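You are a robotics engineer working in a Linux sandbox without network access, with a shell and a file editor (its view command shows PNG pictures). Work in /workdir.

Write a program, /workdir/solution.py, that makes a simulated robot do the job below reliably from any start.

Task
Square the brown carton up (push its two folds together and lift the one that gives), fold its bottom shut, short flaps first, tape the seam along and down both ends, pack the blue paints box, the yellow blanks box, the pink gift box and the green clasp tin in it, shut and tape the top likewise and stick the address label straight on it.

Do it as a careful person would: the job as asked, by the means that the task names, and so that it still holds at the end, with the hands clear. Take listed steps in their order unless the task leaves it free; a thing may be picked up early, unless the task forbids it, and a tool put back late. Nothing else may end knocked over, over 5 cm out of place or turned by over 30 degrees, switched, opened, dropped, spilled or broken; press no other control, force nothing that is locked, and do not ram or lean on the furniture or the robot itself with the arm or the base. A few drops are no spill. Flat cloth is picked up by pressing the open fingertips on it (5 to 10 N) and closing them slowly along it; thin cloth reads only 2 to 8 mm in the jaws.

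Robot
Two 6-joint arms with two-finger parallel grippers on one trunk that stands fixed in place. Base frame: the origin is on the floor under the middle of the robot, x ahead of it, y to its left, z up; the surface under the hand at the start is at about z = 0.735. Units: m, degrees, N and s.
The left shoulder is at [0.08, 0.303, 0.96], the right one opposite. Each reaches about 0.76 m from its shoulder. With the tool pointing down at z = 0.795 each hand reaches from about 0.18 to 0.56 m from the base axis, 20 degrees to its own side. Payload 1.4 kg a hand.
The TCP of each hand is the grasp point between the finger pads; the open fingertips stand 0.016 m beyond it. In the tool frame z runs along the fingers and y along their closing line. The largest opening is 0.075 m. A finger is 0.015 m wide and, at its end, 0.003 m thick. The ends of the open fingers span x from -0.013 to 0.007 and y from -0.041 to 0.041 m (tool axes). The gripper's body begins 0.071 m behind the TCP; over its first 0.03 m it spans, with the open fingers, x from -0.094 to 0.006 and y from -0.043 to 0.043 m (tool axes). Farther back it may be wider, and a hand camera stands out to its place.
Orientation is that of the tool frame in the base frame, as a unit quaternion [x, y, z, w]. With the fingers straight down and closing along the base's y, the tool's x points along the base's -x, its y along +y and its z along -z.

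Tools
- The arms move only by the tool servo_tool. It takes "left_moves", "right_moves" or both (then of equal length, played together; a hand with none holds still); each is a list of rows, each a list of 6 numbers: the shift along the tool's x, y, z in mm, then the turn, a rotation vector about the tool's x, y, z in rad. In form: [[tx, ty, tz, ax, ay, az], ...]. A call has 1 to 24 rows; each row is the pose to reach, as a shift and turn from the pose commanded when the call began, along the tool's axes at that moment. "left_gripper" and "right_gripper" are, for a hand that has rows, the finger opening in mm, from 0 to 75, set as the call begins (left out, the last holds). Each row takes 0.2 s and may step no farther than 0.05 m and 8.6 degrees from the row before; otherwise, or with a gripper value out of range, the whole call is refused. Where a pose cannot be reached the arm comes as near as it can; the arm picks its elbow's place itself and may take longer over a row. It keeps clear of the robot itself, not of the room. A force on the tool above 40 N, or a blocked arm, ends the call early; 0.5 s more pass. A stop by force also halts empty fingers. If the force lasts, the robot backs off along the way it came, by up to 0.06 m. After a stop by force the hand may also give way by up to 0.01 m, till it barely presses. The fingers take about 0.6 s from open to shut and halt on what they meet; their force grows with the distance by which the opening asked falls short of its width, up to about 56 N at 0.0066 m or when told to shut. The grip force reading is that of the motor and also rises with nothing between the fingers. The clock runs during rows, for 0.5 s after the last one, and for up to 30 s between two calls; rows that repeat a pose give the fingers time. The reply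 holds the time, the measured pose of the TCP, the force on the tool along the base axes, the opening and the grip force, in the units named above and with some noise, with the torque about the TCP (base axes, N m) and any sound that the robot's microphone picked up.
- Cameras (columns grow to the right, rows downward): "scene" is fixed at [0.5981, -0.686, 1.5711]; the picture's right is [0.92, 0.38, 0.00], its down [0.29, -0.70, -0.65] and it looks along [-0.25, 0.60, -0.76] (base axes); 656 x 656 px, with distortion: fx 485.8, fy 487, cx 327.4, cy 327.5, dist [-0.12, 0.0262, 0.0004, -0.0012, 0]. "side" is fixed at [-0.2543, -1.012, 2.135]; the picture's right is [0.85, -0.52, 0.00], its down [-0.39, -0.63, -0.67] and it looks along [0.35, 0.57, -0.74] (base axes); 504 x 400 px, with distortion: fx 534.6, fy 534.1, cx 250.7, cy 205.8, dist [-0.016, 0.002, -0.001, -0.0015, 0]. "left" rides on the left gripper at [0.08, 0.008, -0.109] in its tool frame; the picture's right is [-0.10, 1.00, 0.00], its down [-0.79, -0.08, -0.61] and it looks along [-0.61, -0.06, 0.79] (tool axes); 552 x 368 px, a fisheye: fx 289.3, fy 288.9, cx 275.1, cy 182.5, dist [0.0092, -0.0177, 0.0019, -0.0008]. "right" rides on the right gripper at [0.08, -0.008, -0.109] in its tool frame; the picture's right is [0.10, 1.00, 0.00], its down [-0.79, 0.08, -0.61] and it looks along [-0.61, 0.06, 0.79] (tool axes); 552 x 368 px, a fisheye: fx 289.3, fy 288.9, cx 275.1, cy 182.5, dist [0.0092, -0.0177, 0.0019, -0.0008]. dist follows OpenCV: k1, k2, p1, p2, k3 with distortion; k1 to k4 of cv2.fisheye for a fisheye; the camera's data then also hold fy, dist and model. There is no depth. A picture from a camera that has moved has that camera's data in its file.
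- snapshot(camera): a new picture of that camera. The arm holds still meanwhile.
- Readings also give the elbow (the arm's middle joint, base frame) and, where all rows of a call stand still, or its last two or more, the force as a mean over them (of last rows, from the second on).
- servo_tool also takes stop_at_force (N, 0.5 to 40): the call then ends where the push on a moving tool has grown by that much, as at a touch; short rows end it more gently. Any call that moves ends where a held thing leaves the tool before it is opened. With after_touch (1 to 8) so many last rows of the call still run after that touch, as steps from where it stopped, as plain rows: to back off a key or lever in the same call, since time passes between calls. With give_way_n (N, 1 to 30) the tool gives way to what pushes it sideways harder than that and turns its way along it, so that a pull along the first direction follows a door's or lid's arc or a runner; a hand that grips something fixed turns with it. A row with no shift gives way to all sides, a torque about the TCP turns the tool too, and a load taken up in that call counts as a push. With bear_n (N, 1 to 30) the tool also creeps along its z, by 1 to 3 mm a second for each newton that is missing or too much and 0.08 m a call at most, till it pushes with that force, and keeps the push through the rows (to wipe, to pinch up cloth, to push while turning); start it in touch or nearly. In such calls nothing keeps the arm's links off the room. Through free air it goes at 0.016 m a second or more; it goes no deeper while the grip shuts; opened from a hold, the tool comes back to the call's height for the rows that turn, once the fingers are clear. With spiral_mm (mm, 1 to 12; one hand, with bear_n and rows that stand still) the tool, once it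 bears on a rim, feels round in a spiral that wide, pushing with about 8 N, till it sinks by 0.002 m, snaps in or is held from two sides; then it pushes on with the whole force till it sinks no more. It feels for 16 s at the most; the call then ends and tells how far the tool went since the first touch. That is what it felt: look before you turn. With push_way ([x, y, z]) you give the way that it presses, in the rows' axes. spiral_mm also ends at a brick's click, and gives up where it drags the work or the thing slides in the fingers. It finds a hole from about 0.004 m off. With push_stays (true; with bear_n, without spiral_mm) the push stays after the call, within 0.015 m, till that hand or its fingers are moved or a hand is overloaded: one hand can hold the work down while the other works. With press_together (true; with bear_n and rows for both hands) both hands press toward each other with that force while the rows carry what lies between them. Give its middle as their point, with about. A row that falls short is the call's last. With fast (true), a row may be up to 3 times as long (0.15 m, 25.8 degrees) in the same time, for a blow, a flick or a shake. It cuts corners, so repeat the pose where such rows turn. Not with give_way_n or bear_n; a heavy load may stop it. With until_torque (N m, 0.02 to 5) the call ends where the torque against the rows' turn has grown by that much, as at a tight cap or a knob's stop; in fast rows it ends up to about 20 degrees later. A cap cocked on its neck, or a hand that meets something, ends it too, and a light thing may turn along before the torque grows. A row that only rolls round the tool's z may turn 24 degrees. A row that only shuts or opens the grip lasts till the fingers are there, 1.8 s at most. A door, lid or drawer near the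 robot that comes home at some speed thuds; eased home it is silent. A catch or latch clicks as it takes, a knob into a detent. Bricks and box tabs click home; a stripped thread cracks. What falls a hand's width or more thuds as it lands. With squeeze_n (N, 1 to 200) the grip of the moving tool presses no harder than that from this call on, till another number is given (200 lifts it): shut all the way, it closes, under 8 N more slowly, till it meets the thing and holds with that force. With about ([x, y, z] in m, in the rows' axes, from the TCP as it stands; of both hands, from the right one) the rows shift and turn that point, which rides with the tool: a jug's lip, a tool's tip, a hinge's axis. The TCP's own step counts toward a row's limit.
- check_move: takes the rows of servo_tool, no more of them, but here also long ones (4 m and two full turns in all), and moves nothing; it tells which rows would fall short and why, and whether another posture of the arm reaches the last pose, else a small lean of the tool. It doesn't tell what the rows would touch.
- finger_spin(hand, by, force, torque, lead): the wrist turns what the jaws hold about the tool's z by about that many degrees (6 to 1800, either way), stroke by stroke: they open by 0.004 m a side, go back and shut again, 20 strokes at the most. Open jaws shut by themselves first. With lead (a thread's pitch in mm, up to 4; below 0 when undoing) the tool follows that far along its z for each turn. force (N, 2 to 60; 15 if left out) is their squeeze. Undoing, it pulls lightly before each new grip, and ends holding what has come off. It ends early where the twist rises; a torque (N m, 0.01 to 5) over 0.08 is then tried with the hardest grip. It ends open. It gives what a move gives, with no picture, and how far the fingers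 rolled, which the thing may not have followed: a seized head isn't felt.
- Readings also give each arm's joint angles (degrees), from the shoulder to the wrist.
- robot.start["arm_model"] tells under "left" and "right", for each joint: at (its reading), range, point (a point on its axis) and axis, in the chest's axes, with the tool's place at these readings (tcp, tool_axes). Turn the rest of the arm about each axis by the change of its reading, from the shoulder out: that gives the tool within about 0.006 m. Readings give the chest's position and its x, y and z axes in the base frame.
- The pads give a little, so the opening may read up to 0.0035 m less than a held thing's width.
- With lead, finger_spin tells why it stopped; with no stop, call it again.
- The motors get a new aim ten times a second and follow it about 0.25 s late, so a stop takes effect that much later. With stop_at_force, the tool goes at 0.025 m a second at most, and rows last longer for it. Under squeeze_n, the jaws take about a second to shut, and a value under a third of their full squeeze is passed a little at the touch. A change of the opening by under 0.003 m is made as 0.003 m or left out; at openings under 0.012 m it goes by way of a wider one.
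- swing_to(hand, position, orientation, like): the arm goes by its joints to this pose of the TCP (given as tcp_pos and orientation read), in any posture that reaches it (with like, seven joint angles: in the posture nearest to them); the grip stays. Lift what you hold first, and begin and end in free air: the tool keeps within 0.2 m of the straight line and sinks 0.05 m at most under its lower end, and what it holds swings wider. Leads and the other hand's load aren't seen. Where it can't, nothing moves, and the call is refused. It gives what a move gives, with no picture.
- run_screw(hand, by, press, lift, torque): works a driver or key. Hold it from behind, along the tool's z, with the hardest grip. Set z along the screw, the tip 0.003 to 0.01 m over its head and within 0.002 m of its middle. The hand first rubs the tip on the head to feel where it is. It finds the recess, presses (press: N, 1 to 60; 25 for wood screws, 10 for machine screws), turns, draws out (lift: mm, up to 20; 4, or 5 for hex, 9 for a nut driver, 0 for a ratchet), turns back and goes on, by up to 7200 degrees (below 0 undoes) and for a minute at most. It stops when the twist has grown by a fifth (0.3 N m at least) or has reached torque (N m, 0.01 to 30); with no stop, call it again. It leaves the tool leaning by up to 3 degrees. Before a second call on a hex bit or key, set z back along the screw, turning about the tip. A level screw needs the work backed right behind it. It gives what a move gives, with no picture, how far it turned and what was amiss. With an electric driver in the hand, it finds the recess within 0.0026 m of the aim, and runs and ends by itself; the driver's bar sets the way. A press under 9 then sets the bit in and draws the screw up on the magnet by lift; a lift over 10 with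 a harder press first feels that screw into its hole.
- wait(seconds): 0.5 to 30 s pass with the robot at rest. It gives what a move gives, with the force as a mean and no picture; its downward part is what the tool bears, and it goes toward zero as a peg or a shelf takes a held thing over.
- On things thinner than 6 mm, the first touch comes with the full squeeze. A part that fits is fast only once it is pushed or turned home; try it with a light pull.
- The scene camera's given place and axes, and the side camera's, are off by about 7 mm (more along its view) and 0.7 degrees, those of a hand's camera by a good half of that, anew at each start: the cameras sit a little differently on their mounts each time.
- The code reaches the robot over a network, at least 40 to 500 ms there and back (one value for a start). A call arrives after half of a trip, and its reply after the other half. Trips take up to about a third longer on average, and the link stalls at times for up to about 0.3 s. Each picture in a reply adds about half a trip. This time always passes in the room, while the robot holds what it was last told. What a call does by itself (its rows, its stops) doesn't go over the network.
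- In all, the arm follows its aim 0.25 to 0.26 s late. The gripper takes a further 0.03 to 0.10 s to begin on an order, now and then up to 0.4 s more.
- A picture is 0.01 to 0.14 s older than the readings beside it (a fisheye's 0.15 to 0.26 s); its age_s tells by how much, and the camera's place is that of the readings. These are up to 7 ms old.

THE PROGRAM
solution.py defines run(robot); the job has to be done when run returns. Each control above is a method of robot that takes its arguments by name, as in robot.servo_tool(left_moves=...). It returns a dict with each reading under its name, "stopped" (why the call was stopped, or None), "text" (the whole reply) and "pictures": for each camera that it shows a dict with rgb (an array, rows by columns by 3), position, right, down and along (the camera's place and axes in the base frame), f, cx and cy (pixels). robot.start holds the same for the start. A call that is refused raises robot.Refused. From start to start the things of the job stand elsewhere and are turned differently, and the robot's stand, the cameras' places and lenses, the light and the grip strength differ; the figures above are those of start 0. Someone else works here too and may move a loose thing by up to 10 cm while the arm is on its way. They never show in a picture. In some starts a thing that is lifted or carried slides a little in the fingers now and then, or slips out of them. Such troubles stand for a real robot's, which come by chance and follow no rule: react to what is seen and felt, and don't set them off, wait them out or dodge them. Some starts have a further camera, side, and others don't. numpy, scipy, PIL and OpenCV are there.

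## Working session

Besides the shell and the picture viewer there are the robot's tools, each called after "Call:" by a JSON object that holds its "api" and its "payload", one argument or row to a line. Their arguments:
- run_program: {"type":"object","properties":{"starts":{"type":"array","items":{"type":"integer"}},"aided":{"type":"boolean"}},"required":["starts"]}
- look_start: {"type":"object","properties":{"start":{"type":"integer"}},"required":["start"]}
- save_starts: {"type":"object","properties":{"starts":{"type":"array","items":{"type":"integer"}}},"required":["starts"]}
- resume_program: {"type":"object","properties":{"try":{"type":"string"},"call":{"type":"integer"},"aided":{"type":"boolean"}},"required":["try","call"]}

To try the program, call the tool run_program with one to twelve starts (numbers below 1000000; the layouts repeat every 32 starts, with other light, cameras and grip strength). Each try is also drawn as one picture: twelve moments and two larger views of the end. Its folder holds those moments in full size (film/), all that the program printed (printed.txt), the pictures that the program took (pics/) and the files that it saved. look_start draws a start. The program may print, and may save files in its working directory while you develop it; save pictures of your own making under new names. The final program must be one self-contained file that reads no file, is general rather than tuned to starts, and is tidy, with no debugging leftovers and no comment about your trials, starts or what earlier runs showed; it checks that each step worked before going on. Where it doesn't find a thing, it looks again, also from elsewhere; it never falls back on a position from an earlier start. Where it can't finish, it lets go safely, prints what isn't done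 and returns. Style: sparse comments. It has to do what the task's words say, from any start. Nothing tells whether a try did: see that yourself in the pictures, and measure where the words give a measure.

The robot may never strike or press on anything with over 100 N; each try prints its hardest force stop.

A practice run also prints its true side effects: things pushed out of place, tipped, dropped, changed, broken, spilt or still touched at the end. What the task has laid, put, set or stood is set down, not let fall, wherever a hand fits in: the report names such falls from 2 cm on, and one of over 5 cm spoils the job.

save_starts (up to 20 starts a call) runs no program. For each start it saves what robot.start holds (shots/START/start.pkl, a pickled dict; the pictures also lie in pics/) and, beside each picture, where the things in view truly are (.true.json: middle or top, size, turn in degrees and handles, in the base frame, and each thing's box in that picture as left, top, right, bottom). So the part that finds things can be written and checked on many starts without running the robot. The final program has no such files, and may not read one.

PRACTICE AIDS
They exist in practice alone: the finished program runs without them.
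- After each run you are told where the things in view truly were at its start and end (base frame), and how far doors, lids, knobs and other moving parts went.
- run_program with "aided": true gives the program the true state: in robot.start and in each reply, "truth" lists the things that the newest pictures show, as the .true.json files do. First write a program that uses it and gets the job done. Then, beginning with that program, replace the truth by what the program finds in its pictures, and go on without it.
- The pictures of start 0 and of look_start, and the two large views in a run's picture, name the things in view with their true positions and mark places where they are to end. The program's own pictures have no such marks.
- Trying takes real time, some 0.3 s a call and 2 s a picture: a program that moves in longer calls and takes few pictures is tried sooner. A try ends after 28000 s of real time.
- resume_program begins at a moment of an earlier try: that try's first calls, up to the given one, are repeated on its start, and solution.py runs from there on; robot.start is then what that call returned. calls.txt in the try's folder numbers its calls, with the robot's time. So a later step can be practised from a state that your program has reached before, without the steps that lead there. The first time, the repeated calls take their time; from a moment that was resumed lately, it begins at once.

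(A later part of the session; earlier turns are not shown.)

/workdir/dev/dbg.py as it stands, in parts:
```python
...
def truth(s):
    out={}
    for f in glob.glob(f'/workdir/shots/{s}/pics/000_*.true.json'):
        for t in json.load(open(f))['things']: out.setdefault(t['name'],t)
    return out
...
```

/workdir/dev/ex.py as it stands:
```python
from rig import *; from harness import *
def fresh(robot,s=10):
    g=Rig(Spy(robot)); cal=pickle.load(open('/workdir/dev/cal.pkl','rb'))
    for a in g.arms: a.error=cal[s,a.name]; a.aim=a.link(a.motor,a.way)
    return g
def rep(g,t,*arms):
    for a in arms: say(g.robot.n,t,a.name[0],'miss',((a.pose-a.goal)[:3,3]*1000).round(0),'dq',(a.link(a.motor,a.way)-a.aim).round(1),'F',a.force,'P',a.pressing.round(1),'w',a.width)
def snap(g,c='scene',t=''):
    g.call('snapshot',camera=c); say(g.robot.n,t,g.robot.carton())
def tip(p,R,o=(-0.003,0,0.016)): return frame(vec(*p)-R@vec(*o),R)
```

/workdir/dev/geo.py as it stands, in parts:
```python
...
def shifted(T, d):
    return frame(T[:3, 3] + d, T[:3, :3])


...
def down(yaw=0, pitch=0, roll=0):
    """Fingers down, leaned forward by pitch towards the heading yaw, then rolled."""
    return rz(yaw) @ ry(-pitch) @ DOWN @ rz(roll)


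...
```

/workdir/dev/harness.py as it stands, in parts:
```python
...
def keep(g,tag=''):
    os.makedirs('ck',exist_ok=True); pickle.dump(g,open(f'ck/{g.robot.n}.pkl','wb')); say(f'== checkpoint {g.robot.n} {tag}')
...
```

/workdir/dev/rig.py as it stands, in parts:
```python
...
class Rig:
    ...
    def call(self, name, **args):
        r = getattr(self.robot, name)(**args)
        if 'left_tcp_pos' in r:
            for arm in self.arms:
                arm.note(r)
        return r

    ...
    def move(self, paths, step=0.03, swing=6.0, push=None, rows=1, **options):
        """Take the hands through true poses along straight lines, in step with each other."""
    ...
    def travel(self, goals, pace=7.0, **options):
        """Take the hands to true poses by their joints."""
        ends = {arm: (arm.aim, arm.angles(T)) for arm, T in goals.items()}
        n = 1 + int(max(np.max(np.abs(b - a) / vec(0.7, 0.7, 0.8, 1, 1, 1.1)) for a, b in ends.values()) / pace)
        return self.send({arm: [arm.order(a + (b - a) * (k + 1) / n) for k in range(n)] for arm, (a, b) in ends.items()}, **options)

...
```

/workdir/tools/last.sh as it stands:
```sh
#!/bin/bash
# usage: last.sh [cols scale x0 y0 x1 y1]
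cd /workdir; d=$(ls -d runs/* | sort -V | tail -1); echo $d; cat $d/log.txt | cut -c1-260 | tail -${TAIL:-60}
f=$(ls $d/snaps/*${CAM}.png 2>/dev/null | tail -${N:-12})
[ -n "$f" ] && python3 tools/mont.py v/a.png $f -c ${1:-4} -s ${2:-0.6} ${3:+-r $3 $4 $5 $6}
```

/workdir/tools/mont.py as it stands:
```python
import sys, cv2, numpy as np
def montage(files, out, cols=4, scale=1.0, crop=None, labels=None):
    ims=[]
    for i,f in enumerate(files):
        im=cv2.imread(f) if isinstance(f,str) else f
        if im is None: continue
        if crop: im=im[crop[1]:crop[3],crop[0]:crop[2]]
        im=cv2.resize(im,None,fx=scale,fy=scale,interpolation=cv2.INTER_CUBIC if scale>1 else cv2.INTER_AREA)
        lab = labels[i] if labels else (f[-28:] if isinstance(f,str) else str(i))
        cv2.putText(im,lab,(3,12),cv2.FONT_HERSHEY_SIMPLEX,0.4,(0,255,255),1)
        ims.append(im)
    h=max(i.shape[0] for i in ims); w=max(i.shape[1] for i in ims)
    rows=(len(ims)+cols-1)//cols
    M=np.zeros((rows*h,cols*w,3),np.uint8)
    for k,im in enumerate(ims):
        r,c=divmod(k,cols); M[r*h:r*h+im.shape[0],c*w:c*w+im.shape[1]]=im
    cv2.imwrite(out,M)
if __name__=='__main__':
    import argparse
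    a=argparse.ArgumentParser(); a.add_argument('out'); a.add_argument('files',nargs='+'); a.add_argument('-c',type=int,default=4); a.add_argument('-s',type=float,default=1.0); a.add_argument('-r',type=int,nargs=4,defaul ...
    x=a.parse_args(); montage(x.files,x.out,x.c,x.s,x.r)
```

View /workdir/v/a.png

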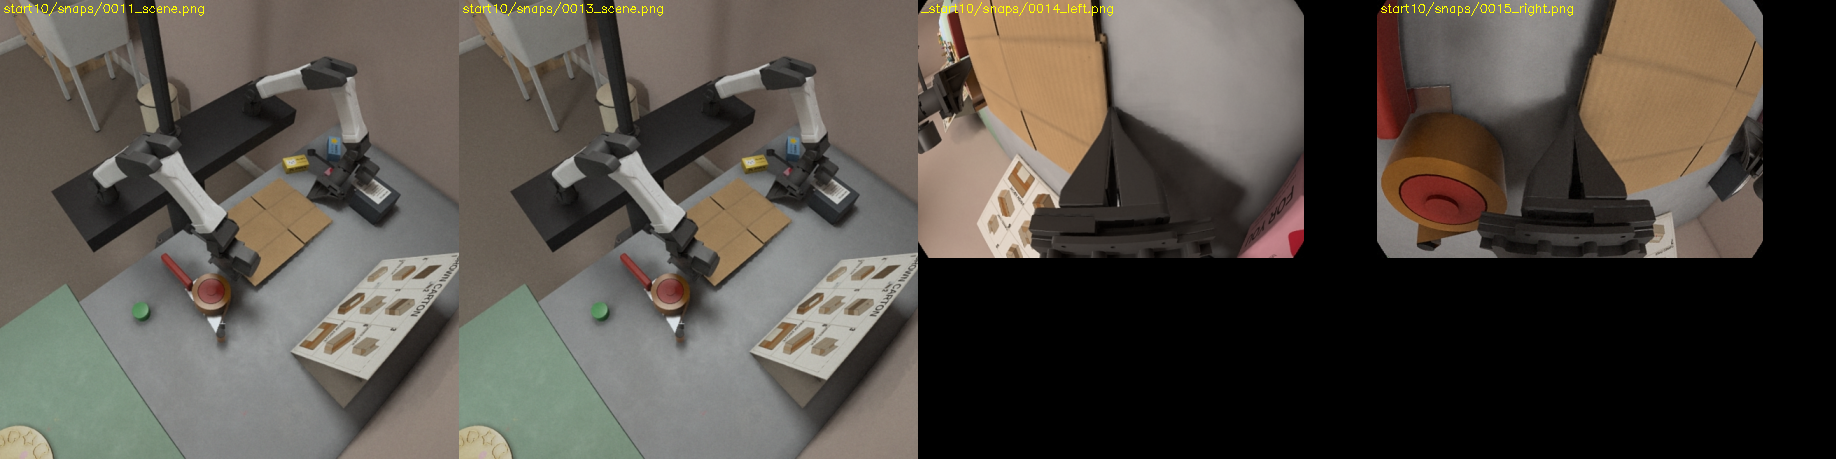

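```bash
cd /workdir; cat > solution.py <<'E'
import sys; sys.path.insert(0,'/workdir/dev')
from ex import *
@guarded
def run(robot):
    g=fresh(robot); L,R=g.arms
    RL=rx(-42)@down(0)
    first=True
    for lean,z,lift in ((-5,0.738,0.0),(-5,0.738,0.02),(28,0.7405,0.0),(28,0.7425,0.0),(28,0.7445,0.0)):
        RR=rx(lean)@down(10)
        TL=tip((0.423,0.248,0.736),RL); TR=tip((0.423,-0.152,z),RR)
        if first: g.travel({L:shifted(TL,(0,0,0.08)),R:shifted(TR,(0,0,0.08))},left_gripper=0,right_gripper=0); first=False
        g.move({L:TL,R:shifted(TR,(0,0,.02))},step=0.015,push={L:vec(0,0,0),R:vec(0,0,0)}); g.move({R:TR},step=.005)
        TL=shifted(TL,(0,-.011,0)); TR=shifted(TR,(0,.012,0))
        g.move({L:TL,R:TR},step=0.005,push={L:vec(0,-5,-3),R:vec(0,5,0)})
        TR=shifted(TR,(0,0,lift))
        g.move({L:TL,R:TR},rows=10,push={L:vec(0,-34,-4),R:vec(0,32,0)}); g.call('wait',seconds=1); rep(g,(lean,z,lift),L,R); snap(g,'right'); keep(g)
        if g.robot.truth['brown carton back wall']['now']<175: break
        g.move({L:TL,R:shifted(TR,(0,0,-lift))},rows=6,push={L:vec(0,-2,0),R:vec(0,2,0)})
        g.move({L:shifted(TL,(0,.01,0)),R:shifted(TR,(0,-.012,-lift))},push={L:vec(0,0,0),R:vec(0,0,0)})
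E
```

```text
(no output)
```

Call:
{"api": "run_program", "payload": {
  "starts": [10],
  "aided": true
}}

```text
start 10: the program ran to its end; ended at 26 s after 15 calls; force stops 0; side effects: order is still touched; order back is still touched; picture: runs/008_start10/film.png
truly, at the start (base frame, m): brown carton middle [0.423, 0.124, 0.737], turned -90.0 degrees; blue paints box middle [0.332, 0.482, 0.754], turned -51.0 degrees; brown carton inside top [0.378, 0.124, 0.813], turned -90.0 degrees; yellow blanks box middle [0.291, 0.311, 0.752], turned 64.0 degrees; pink gift box middle [0.424, 0.381, 0.749], turned 3.0 degrees; green clasp tin middle [0.391, -0.422, 0.752], turned -113.0 degrees; address label middle [0.558, 0.384, 0.81], turned -90.0 degrees; brown carton back bottom flap middle [0.334, -0.026, 0.746], turned to 0.0 degrees (shut 90.0, open 0.0); brown carton back wall middle [0.423, -0.026, 0.746], turned to 178.0 degrees (shut 90.0, open 0.0); brown carton right wall middle [0.423, -0.061, 0.739], turned to 2.0 degrees (shut 90.0, open 0.0); brown carton front bottom flap middle [0.334, 0.124, 0.737], turned to 0.0 degrees (shut 90.0, open 0.0); brown carton left bottom flap middle [0.338, 0.159, 0.743], turned to 0.0 degrees (shut 90.0, open 0.0); brown carton back top flap middle [0.512, -0.026, 0.746], turned to 0.0 degrees (shut 90.0, open 0.0); brown carton left wall middle [0.423, 0.159, 0.743], turned to 2.0 degrees (shut 90.0, open 0.0); red tape gun middle [0.446, -0.252, 0.764], turned 2.0 degrees; brown carton front top flap middle [0.512, 0.124, 0.737], turned to 0.0 degrees (shut 90.0, open 0.0)
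truly, at the end (base frame, m): brown carton middle [0.415, 0.124, 0.743], turned -86.0 degrees; blue paints box middle [0.332, 0.482, 0.754], turned -51.0 degrees; brown carton inside top [0.37, 0.125, 0.819], turned -86.0 degrees; yellow blanks box middle [0.291, 0.311, 0.752], turned 64.0 degrees; pink gift box middle [0.424, 0.381, 0.749], turned 3.0 degrees; green clasp tin middle [0.391, -0.422, 0.752], turned -113.0 degrees; address label middle [0.558, 0.384, 0.81], turned -90.0 degrees; brown carton right wall middle [0.426, -0.059, 0.765], turned to 9.6 degrees (shut 90.0, open 0.0); brown carton left wall middle [0.413, 0.161, 0.757], turned to 9.6 degrees (shut 90.0, open 0.0); brown carton left top flap middle [0.497, 0.166, 0.757], turned to 0.0 degrees (shut 90.0, open 0.0); brown carton back wall middle [0.424, -0.022, 0.78], turned to 170.4 degrees (shut 90.0, open 0.0); brown carton right bottom flap middle [0.342, -0.064, 0.765], turned to -0.0 degrees (shut 90.0, open 0.0); brown carton right top flap middle [0.511, -0.054, 0.765], turned to -0.0 degrees (shut 90.0, open 0.0); red tape gun middle [0.446, -0.252, 0.764], turned 2.0 degrees; brown carton left bottom flap middle [0.328, 0.156, 0.757], turned to 0.0 degrees (shut 90.0, open 0.0); brown carton back bottom flap middle [0.335, -0.027, 0.78], turned to 0.0 degrees (shut 90.0, open 0.0)
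truly, parts that move: brown carton back bottom flap turns from 90 (shut) to 0 (open) degrees: 0 at the start, 0 to 0 on the way, 0 at the end; brown carton back wall turns from 90 (shut) to 0 (open) degrees: 178 at the start, 166 to 178 on the way, 170.4 at the end; brown carton right wall turns from 90 (shut) to 0 (open) degrees: 2 at the start, 2 to 14 on the way, 9.6 at the end; brown carton front bottom flap turns from 90 (shut) to 0 (open) degrees: 0 at the start, 0 to 0 on the way, 0 at the end; brown carton left bottom flap turns from 90 (shut) to 0 (open) degrees: 0 at the start, 0 to 0 on the way, 0 at the end; brown carton back top flap turns from 90 (shut) to 0 (open) degrees: 0 at the start, 0 to 0 on the way, 0 at the end; brown carton left wall turns from 90 (shut) to 0 (open) degrees: 2 at the start, 2 to 14 on the way, 9.6 at the end; brown carton front top flap turns from 90 (shut) to 0 (open) degrees: 0 at the start, 0 to 0 on the way, 0 at the end
```

```bash
cd /workdir; N=5 tools/last.sh 5 1.5 170 80 400 280
```

```text
runs/008_start10
  [5] servo_tool stopped in row 10 (right hand): the arm was blocked; the commanded pose is now the measured one ['stops so far: 1', 'stopped in row 10 (right hand): the arm was blocked; the commanded pose is now the measured one']
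  [6] wait None ['stops so far: 1']
6 (-5, 0.738, 0.0) l miss [ 0.  1. -0.] dq [ 0.1  0.   0.  -0.1  0.1  0. ] F [0.1 2.9 0.2] P [ 0.  -0.1 -0.2] w 0.0
6 (-5, 0.738, 0.0) r miss [ 0. -2.  0.] dq [-0.1  0.   0.   0.1 -0.3  0. ] F [ 0.2 -1.8  0.1] P [-0.   0.4 -0.5] w 0.0
7  C[0.412, 0.121, 0.737] y-89 t0 bbfk=0 btfk=0 bwk=177.7 ftf=0 in[0.367, 0.12, 0.813] y-89 lbf=0 ltf=0 lw=2.3 rbf=-0 rw=2.3
== checkpoint 7 
  [8] servo_tool None ['stops so far: 1']
  [9] servo_tool None ['stops so far: 1']
  [10] servo_tool None ['stops so far: 1']
  [11] servo_tool None ['stops so far: 1']
  [12] servo_tool None ['stops so far: 1']
  [13] servo_tool stopped in row 10 (right hand): the arm was blocked (hand on something outside); the commanded pose is now the measured one ['stops so far: 2', 'stopped in row 10 (right hand): the arm was blocked (hand on something outside); the commanded po
  [14] wait None ['stops so far: 2']
14 (-5, 0.738, 0.02) l miss [ 0.  2. -0.] dq [ 0.2  0.   0.  -0.1  0.2  0. ] F [-0.4  2.3  0.8] P [ 0.1 -0.7 -0.7] w 0.0
14 (-5, 0.738, 0.02) r miss [ 1. -4.  0.] dq [-0.2  0.   0.   0.1 -0.9 -0.1] F [-1.3 -3.3  0.2] P [-0.   0.7 -0.7] w 0.0
15  C[0.415, 0.124, 0.743] y-86 t3 bbfk=0 bwk=170.4 ftf=0 in[0.37, 0.125, 0.819] y-86 lbf=0 ltf=0 lw=9.6 rbf=-0 rw=9.6
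== checkpoint 15 
real time 22
```

View /workdir/v/a.png

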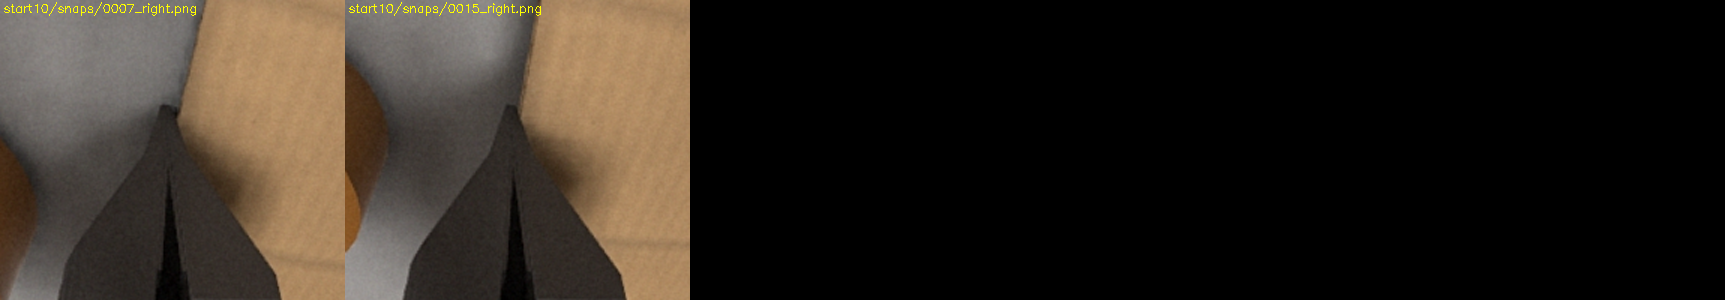

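```bash
cd /workdir; ls; ls dev tools runs; wc -l dev/*.py; cat solution.py
```

```text
dev
pics
runs
shots
solution.py
start0
tools
v
dev:
__pycache__
cal.pkl
dbg.py
ex.py
geo.py
harness.py
kin.py
rig.py
rig0.py
see0.py

runs:
003_start10
004_start10
004_start13
004_start23
005_start10
006_start10
007_start10
008_start10

tools:
last.sh
mont.py
tru.py
   28 dev/dbg.py
   10 dev/ex.py
  132 dev/geo.py
   50 dev/harness.py
   50 dev/kin.py
  180 dev/rig.py
   36 dev/rig0.py
   70 dev/see0.py
  556 total
import sys; sys.path.insert(0,'/workdir/dev')
from ex import *
@guarded
def run(robot):
    g=fresh(robot); L,R=g.arms
    RL=rx(-42)@down(0)
    first=True
    for lean,z,lift in ((-5,0.738,0.0),(-5,0.738,0.02),(28,0.7405,0.0),(28,0.7425,0.0),(28,0.7445,0.0)):
        RR=rx(lean)@down(10)
        TL=tip((0.423,0.248,0.736),RL); TR=tip((0.423,-0.152,z),RR)
        if first: g.travel({L:shifted(TL,(0,0,0.08)),R:shifted(TR,(0,0,0.08))},left_gripper=0,right_gripper=0); first=False
        g.move({L:TL,R:shifted(TR,(0,0,.02))},step=0.015,push={L:vec(0,0,0),R:vec(0,0,0)}); g.move({R:TR},step=.005)
        TL=shifted(TL,(0,-.011,0)); TR=shifted(TR,(0,.012,0))
        g.move({L:TL,R:TR},step=0.005,push={L:vec(0,-5,-3),R:vec(0,5,0)})
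        TR=shifted(TR,(0,0,lift))
        g.move({L:TL,R:TR},rows=10,push={L:vec(0,-34,-4),R:vec(0,32,0)}); g.call('wait',seconds=1); rep(g,(lean,z,lift),L,R); snap(g,'right'); keep(g)
        if g.robot.truth['brown carton back wall']['now']<175: break
        g.move({L:TL,R:shifted(TR,(0,0,-lift))},rows=6,push={L:vec(0,-2,0),R:vec(0,2,0)})
        g.move({L:shifted(TL,(0,.01,0)),R:shifted(TR,(0,-.012,-lift))},push={L:vec(0,0,0),R:vec(0,0,0)})
```

```bash
cd /workdir; cat dev/geo.py dev/kin.py dev/rig.py
```

```text
import numpy as np
import cv2
from scipy.spatial.transform import Rotation as Rot


def vec(*a):
    return np.array(a, float)


def unit(v):
    return np.asarray(v, float) / np.linalg.norm(v)


def frame(p=(0, 0, 0), R=None):
    T = np.eye(4)
    T[:3, 3] = p
    if R is not None:
        T[:3, :3] = R
    return T


def turn(axis, deg):
    return Rot.from_rotvec(unit(axis) * np.radians(deg)).as_matrix()


def rx(deg):
    return turn((1, 0, 0), deg)


def ry(deg):
    return turn((0, 1, 0), deg)


def rz(deg):
    return turn((0, 0, 1), deg)


def inv(T):
    return frame(-T[:3, :3].T @ T[:3, 3], T[:3, :3].T)


def at(T, p):
    return np.asarray(p, float) @ T[:3, :3].T + T[:3, 3]


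def rotvec(R):
    return Rot.from_matrix(R).as_rotvec()


def twist(x):
    return frame(x[:3], Rot.from_rotvec(x[3:6]).as_matrix())


def shifted(T, d):
    return frame(T[:3, 3] + d, T[:3, :3])


def blend(A, B, s):
    w = rotvec(A[:3, :3].T @ B[:3, :3])
    return frame(A[:3, 3] * (1 - s) + B[:3, 3] * s, A[:3, :3] @ Rot.from_rotvec(w * s).as_matrix())


def apart(A, B):
    return np.linalg.norm(A[:3, 3] - B[:3, 3]), np.degrees(np.linalg.norm(rotvec(A[:3, :3].T @ B[:3, :3])))


def wrap(deg, period=360):
    return (deg + period / 2) % period - period / 2


def heading(v):
    return np.degrees(np.arctan2(v[1], v[0]))


DOWN = np.diag([-1.0, 1.0, -1.0])


def down(yaw=0, pitch=0, roll=0):
    """Fingers down, leaned forward by pitch towards the heading yaw, then rolled."""
    return rz(yaw) @ ry(-pitch) @ DOWN @ rz(roll)


class View:
    """One picture with its lens and pose."""

    def __init__(self, pic, name=''):
        self.name, self.rgb = name, np.ascontiguousarray(pic['rgb'])
        axes = np.column_stack([pic['right'], pic['down'], pic['along']])
        self.T = frame(pic['position'], Rot.from_matrix(axes).as_matrix())
        self.f = vec(pic['f'], pic.get('fy', pic['f']))
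        self.c = vec(pic['cx'], pic['cy'])
        self.k = np.array(pic.get('dist', np.zeros(5)), float)
        self.fisheye = pic.get('model') == 'fisheye'
        self.h, self.w = self.rgb.shape[:2]

    def lens(self, P):
        k = self.k
        if self.fisheye:
            r = np.hypot(P[..., 0], P[..., 1]) + 1e-12
            t = np.arctan2(r, P[..., 2])
            u = np.minimum(t, 1.4) ** 2
            s = t * (1 + u * (k[0] + u * (k[1] + u * (k[2] + u * k[3])))) / r
            return P[..., :2] * s[..., None] * self.f + self.c
        z = np.maximum(P[..., 2], 1e-3)
        x, y = P[..., 0] / z, P[..., 1] / z
        u = np.minimum(x * x + y * y, 1.5)
        s = 1 + u * (k[0] + u * (k[1] + u * k[4]))
        xd = x * s + 2 * k[2] * x * y + k[3] * (u + 2 * x * x)
        yd = y * s + k[2] * (u + 2 * y * y) + 2 * k[3] * x * y
        return np.stack([xd, yd], -1) * self.f + self.c

    def pixel(self, P, T=None):
        return self.lens(at(inv(self.T if T is None else T), P))

    def local_ray(self, uv):
        uv = np.asarray(uv, float)
        m = (uv - self.c) / self.f
        for _ in range(12):
            if self.fisheye:
                t = np.linalg.norm(m, axis=-1, keepdims=True) + 1e-12
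                d = np.concatenate([m * np.sin(t) / t, np.cos(t)], -1)
            else:
                d = np.concatenate([m, np.ones_like(m[..., :1])], -1)
            m = m + (uv - self.lens(d)) / self.f
        return d / np.linalg.norm(d, axis=-1, keepdims=True)

    def ray(self, uv):
        return self.local_ray(uv) @ self.T[:3, :3].T

    def ground(self, uv, z):
        d = self.ray(uv)
        return self.T[:3, 3] + d * ((z - self.T[2, 3]) / np.minimum(d[..., 2], -1e-3))[..., None]
from geo import *

UPPER, FORE, CRANK, NECK = 0.264, 0.2522, 13.76, 0.074
WRIST = vec(-0.044, 0, -0.1664)
LOW, HIGH = vec(-140, -86, 4, -86, -86, -116), vec(140, 116, 173, 86, 86, 116)


def forward(side, q):
    """Tool pose and the six joint axes (point, direction) for the angles heading, shoulder, elbow, pitch, yaw, roll."""
    base = vec(0.06, 0.3 * side, 0.96)
    H = rz(q[0])
    n = H[:, 1]
    shoulder = base + 0.02 * H[:, 0]
    elbow = shoulder + UPPER * (H @ ry(q[1]))[:, 2]
    knuckle = elbow + FORE * (H @ ry(q[1] + q[2] - CRANK))[:, 2]
    N = H @ ry(q[1] + q[2] + q[3])
    wrist = knuckle + NECK * N[:, 2]
    R = N @ rx(-q[4]) @ rz(q[5])
    points = np.array([base, shoulder, elbow, knuckle, wrist, wrist])
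    axes = np.array([(0, 0, 1), n, n, n, -N[:, 0], R[:, 2]])
    return frame(wrist - R @ WRIST, R), points, axes


def inverse(side, T):
    """Joint angles for a tool pose and how many degrees they stay off their ends (negative: out of reach)."""
    w = at(T, WRIST) - vec(0.06, 0.3 * side, 0.96)
    h = heading(w)
    H = rz(h)
    R, w = H.T @ T[:3, :3], H.T @ w
    pitch = np.degrees(np.arctan2(R[0, 2], R[2, 2])) % 360
    pitch -= 360 * (pitch > 300)
    yaw = np.degrees(np.arcsin(np.clip(R[1, 2], -1, 1)))
    roll = np.degrees(np.arctan2(R[1, 0], R[1, 1]))
    a, b = w[0] - 0.02 - NECK * np.sin(np.radians(pitch)), w[2] - NECK * np.cos(np.radians(pitch))
    c = (a * a + b * b - UPPER ** 2 - FORE ** 2) / (2 * UPPER * FORE)
    bend = np.arccos(np.clip(c, -1, 1))
    shoulder = np.degrees(np.arctan2(a, b) - np.arctan2(FORE * np.sin(bend), UPPER + FORE * np.cos(bend)))
    elbow = np.degrees(bend) + CRANK
    q = vec(h, shoulder, elbow, pitch - shoulder - elbow, yaw, roll)
    room = min((q - LOW).min(), (HIGH - q).min(), (0.96 - c) * 150)
    return q, room


def joints_of(side, read):
    return vec(-side * read[0], read[1], read[3], read[4], side * (read[5] - 90), -side * read[6])


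def jacobian(side, q, point=None):
    T, P, A = forward(side, q)
    return np.hstack([np.cross(A, (T[:3, 3] if point is None else point) - P), A]).T
from kin import *

TABLE = 0.735
DRAG = vec(0.3, 1.4, 1.15, 1.8, 1.6, 2.2)
STIFF = np.radians(vec(80, 80, 80, 10, 10, 10))
SAG = vec(0, 0, -0.3, 0.45, 0, 0)
ERROR_MEAN = np.r_[np.zeros(6), 0.25, 0.15, 0.1, 0.5, 0.5, 1.0, np.zeros(2), np.zeros(5), np.zeros(6)]
ERROR_SPREAD = np.r_[1.0, 1.5, 1.5, 3, 2, 4, 0.15, 0.12, 0.1, 0.35, 0.3, 0.6, 0.8, 0.5, 7, 6, 3, 0.5, 1.0, 4, 4, 4, 0.35, 0.35, 0.35]
MM_DEG = np.r_[[1e-3] * 3, [np.pi / 180] * 3]


class Failure(Exception):
    pass


class Arm:
    """An arm's commanded pose and a model of where its hand truly is.

    error holds joint offsets, backlash, wrist droop, the base's misplacement and the camera's.
    """

    def __init__(self, name, side, reading):
        self.name, self.side = name, side
        self.error = ERROR_MEAN.copy()
        self.way, self.trim = np.zeros(6), np.zeros(6)
        self.push, self.contact = np.zeros(3), vec(0, 0, 0.016)
        self.note(reading)
        self.sent = self.read
        self.aim = self.link(self.motor, self.way)

    def note(self, r):
        self.read = frame(r[self.name + '_tcp_pos'], Rot.from_quat(r[self.name + '_orientation']).as_matrix())
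        self.motor = joints_of(self.side, r[self.name + '_joint angles'])
        self.width = r[self.name + '_grip_width']
        self.force = vec(*r[self.name + '_ft_force'])

    def droop(self, q, e):
        _, P, A = forward(self.side, q)
        heavy = at(forward(self.side, q)[0], (-0.044, 0, -0.11))
        load = np.cross(heavy - P[3:5], (0, 0, -1))
        return np.r_[0, 0, 0, e[12:14] * np.tanh((load * A[3:5]).sum(1) / 0.02), 0]

    def stand(self, e):
        B = frame((0.06, 0.3 * self.side, 0.96))
        return B @ twist(np.r_[e[14:19], 0] * MM_DEG) @ inv(B)

    def link(self, motor, way, e=None):
        e = self.error if e is None else e
        return motor + e[:6] - e[6:12] * way + self.droop(motor, e)

    def hand(self, motor, way, e=None):
        e = self.error if e is None else e
        return self.stand(e) @ forward(self.side, self.link(motor, way, e))[0]

    @property
    def pose(self):
        return self.hand(self.motor, self.way)

    @property
    def goal(self):
        return self.stand(self.error) @ forward(self.side, self.aim)[0]

    def angles(self, T):
        return inverse(self.side, inv(self.stand(self.error)) @ T)[0]

    def room(self, T):
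        q, room = inverse(self.side, inv(self.stand(self.error)) @ T)
        q = q - self.error[:6]
        return min(room + 3, (q - LOW - DRAG).min(), (HIGH - DRAG - q).min(), inverse(self.side, forward(self.side, q)[0])[1] + 3)

    def lever(self, q):
        return jacobian(self.side, q, at(forward(self.side, q)[0], self.contact))[:3]

    @property
    def pressing(self):
        """The force that the hand puts on what it touches, reckoned from how far the joints are held back."""
        torque = (inverse(self.side, self.sent)[0] - self.motor - SAG - DRAG * self.way) * STIFF
        weight = 1 / (DRAG * STIFF + 0.1)
        return np.linalg.lstsq(self.lever(self.motor).T * weight[:, None], torque * weight, rcond=None)[0]

    def order(self, q, push=None, ease=1.0):
        """The pose to command so that the links come to q against friction and backlash, and push with that force."""
        self.push = self.push if push is None else push
        self.way = np.clip(self.way + (q - self.aim) / 0.25, -1, 1)
        self.aim = q
        e = self.error
        motor = q - e[:6] - self.droop(q - e[:6], e)
        motor += (e[6:12] + DRAG) * self.way * ease + SAG + self.trim
        motor += self.lever(q).T @ self.push / STIFF
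        return forward(self.side, np.clip(motor, LOW - 1, HIGH + 1))[0]


class Rig:
    def __init__(self, robot):
        self.robot = robot
        self.L, self.R = Arm('left', 1, robot.start), Arm('right', -1, robot.start)
        self.arms = (self.L, self.R)
        self.cameras = [c for c in ('scene', 'side') if c in robot.start['pictures']]

    def call(self, name, **args):
        r = getattr(self.robot, name)(**args)
        if 'left_tcp_pos' in r:
            for arm in self.arms:
                arm.note(r)
        return r

    def send(self, orders, **options):
        """Play commanded poses, given for each arm in lists of equal length."""
        rows = {arm: [] for arm in orders}
        for i in range(len(next(iter(orders.values())))):
            last = {arm: rows[arm][-1] if rows[arm] else arm.sent for arm in orders}
            n = 1 + int(max(np.max(np.divide(apart(last[arm], orders[arm][i]), (0.047, 8.2))) for arm in orders))
            for arm in orders:
                rows[arm] += [blend(last[arm], orders[arm][i], (k + 1) / n) for k in range(n)]
        total = len(next(iter(rows.values())))
        size = int(np.ceil(total / np.ceil(total / 24)))
        for first in range(0, total, size):
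            args = dict(options)
            for arm in rows:
                part = rows[arm][first:first + size]
                steps = [inv(arm.sent) @ T for T in part]
                args[arm.name + '_moves'] = [np.r_[S[:3, 3] * 1000, rotvec(S[:3, :3])].tolist() for S in steps]
                arm.sent = part[-1]
            r = self.call('servo_tool', **args)
            if r['stopped'] or 'out of reach' in r['text']:
                for arm in rows:
                    self.lost(arm, r)
                return False
        return True

    def lost(self, arm, r):
        arm.way = np.zeros(6)
        arm.sent, arm.aim = arm.read, arm.link(arm.motor, arm.way)

    def move(self, paths, step=0.03, swing=6.0, push=None, rows=1, **options):
        """Take the hands through true poses along straight lines, in step with each other."""
        paths = {arm: np.reshape(path, (-1, 4, 4)) for arm, path in paths.items()}
        dense = {arm: [arm.goal] for arm in paths}
        for i in range(max(map(len, paths.values()))):
            ends = {arm: (dense[arm][-1], path[min(i, len(path) - 1)]) for arm, path in paths.items()}
            n = max(rows, 1 + int(max(np.max(np.divide(apart(*ends[arm]), (step, swing))) for arm in paths) - 1e-6))
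            for arm in paths:
                dense[arm] += [blend(*ends[arm], (k + 1) / n) for k in range(n)]
        for arm in paths:
            if min(arm.room(T) for T in dense[arm][1:]) < min(-2.5, arm.room(dense[arm][0]) - 0.5):
                raise Failure(f'the {arm.name} hand cannot reach there')
        orders = {}
        for arm in paths:
            forces = np.linspace(arm.push, (push or {}).get(arm, arm.push), len(dense[arm]))
            orders[arm] = [arm.order(arm.angles(T), F) for T, F in zip(dense[arm][1:], forces[1:])]
        return self.send(orders, **options)

    def travel(self, goals, pace=7.0, **options):
        """Take the hands to true poses by their joints."""
        ends = {arm: (arm.aim, arm.angles(T)) for arm, T in goals.items()}
        n = 1 + int(max(np.max(np.abs(b - a) / vec(0.7, 0.7, 0.8, 1, 1, 1.1)) for a, b in ends.values()) / pace)
        return self.send({arm: [arm.order(a + (b - a) * (k + 1) / n) for k in range(n)] for arm, (a, b) in ends.items()}, **options)

    def settle(self, *arms, tolerance=0.0025, tries=3):
        """Nudge free hands until their readings agree with their goals."""
        for _ in range(tries):
            orders = {}
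            for arm in arms:
                off, turned = apart(arm.pose, arm.goal)
                if off > tolerance or turned > tolerance * 500:
                    miss = arm.aim - arm.link(arm.motor, arm.way)
                    miss *= np.abs(miss) > vec(0.12, 0.12, 0.15, 0.25, 0.3, 0.5)
                    ahead = miss * arm.way > 0
                    arm.way = np.where(miss == 0, arm.way, np.sign(miss))
                    arm.trim = np.where(ahead, arm.trim + miss, np.where(miss == 0, arm.trim, 0))
                    orders[arm] = [arm.order(arm.aim)]
            if not orders:
                break
            self.send(orders)
        for arm in arms:
            arm.trim = arm.trim * 0.5

    def grip(self, arm, mm, squeeze=200, rows=1):
        self.send({arm: [arm.sent] * rows}, **{arm.name + '_gripper': mm, 'squeeze_n': squeeze})
        return arm.width
```

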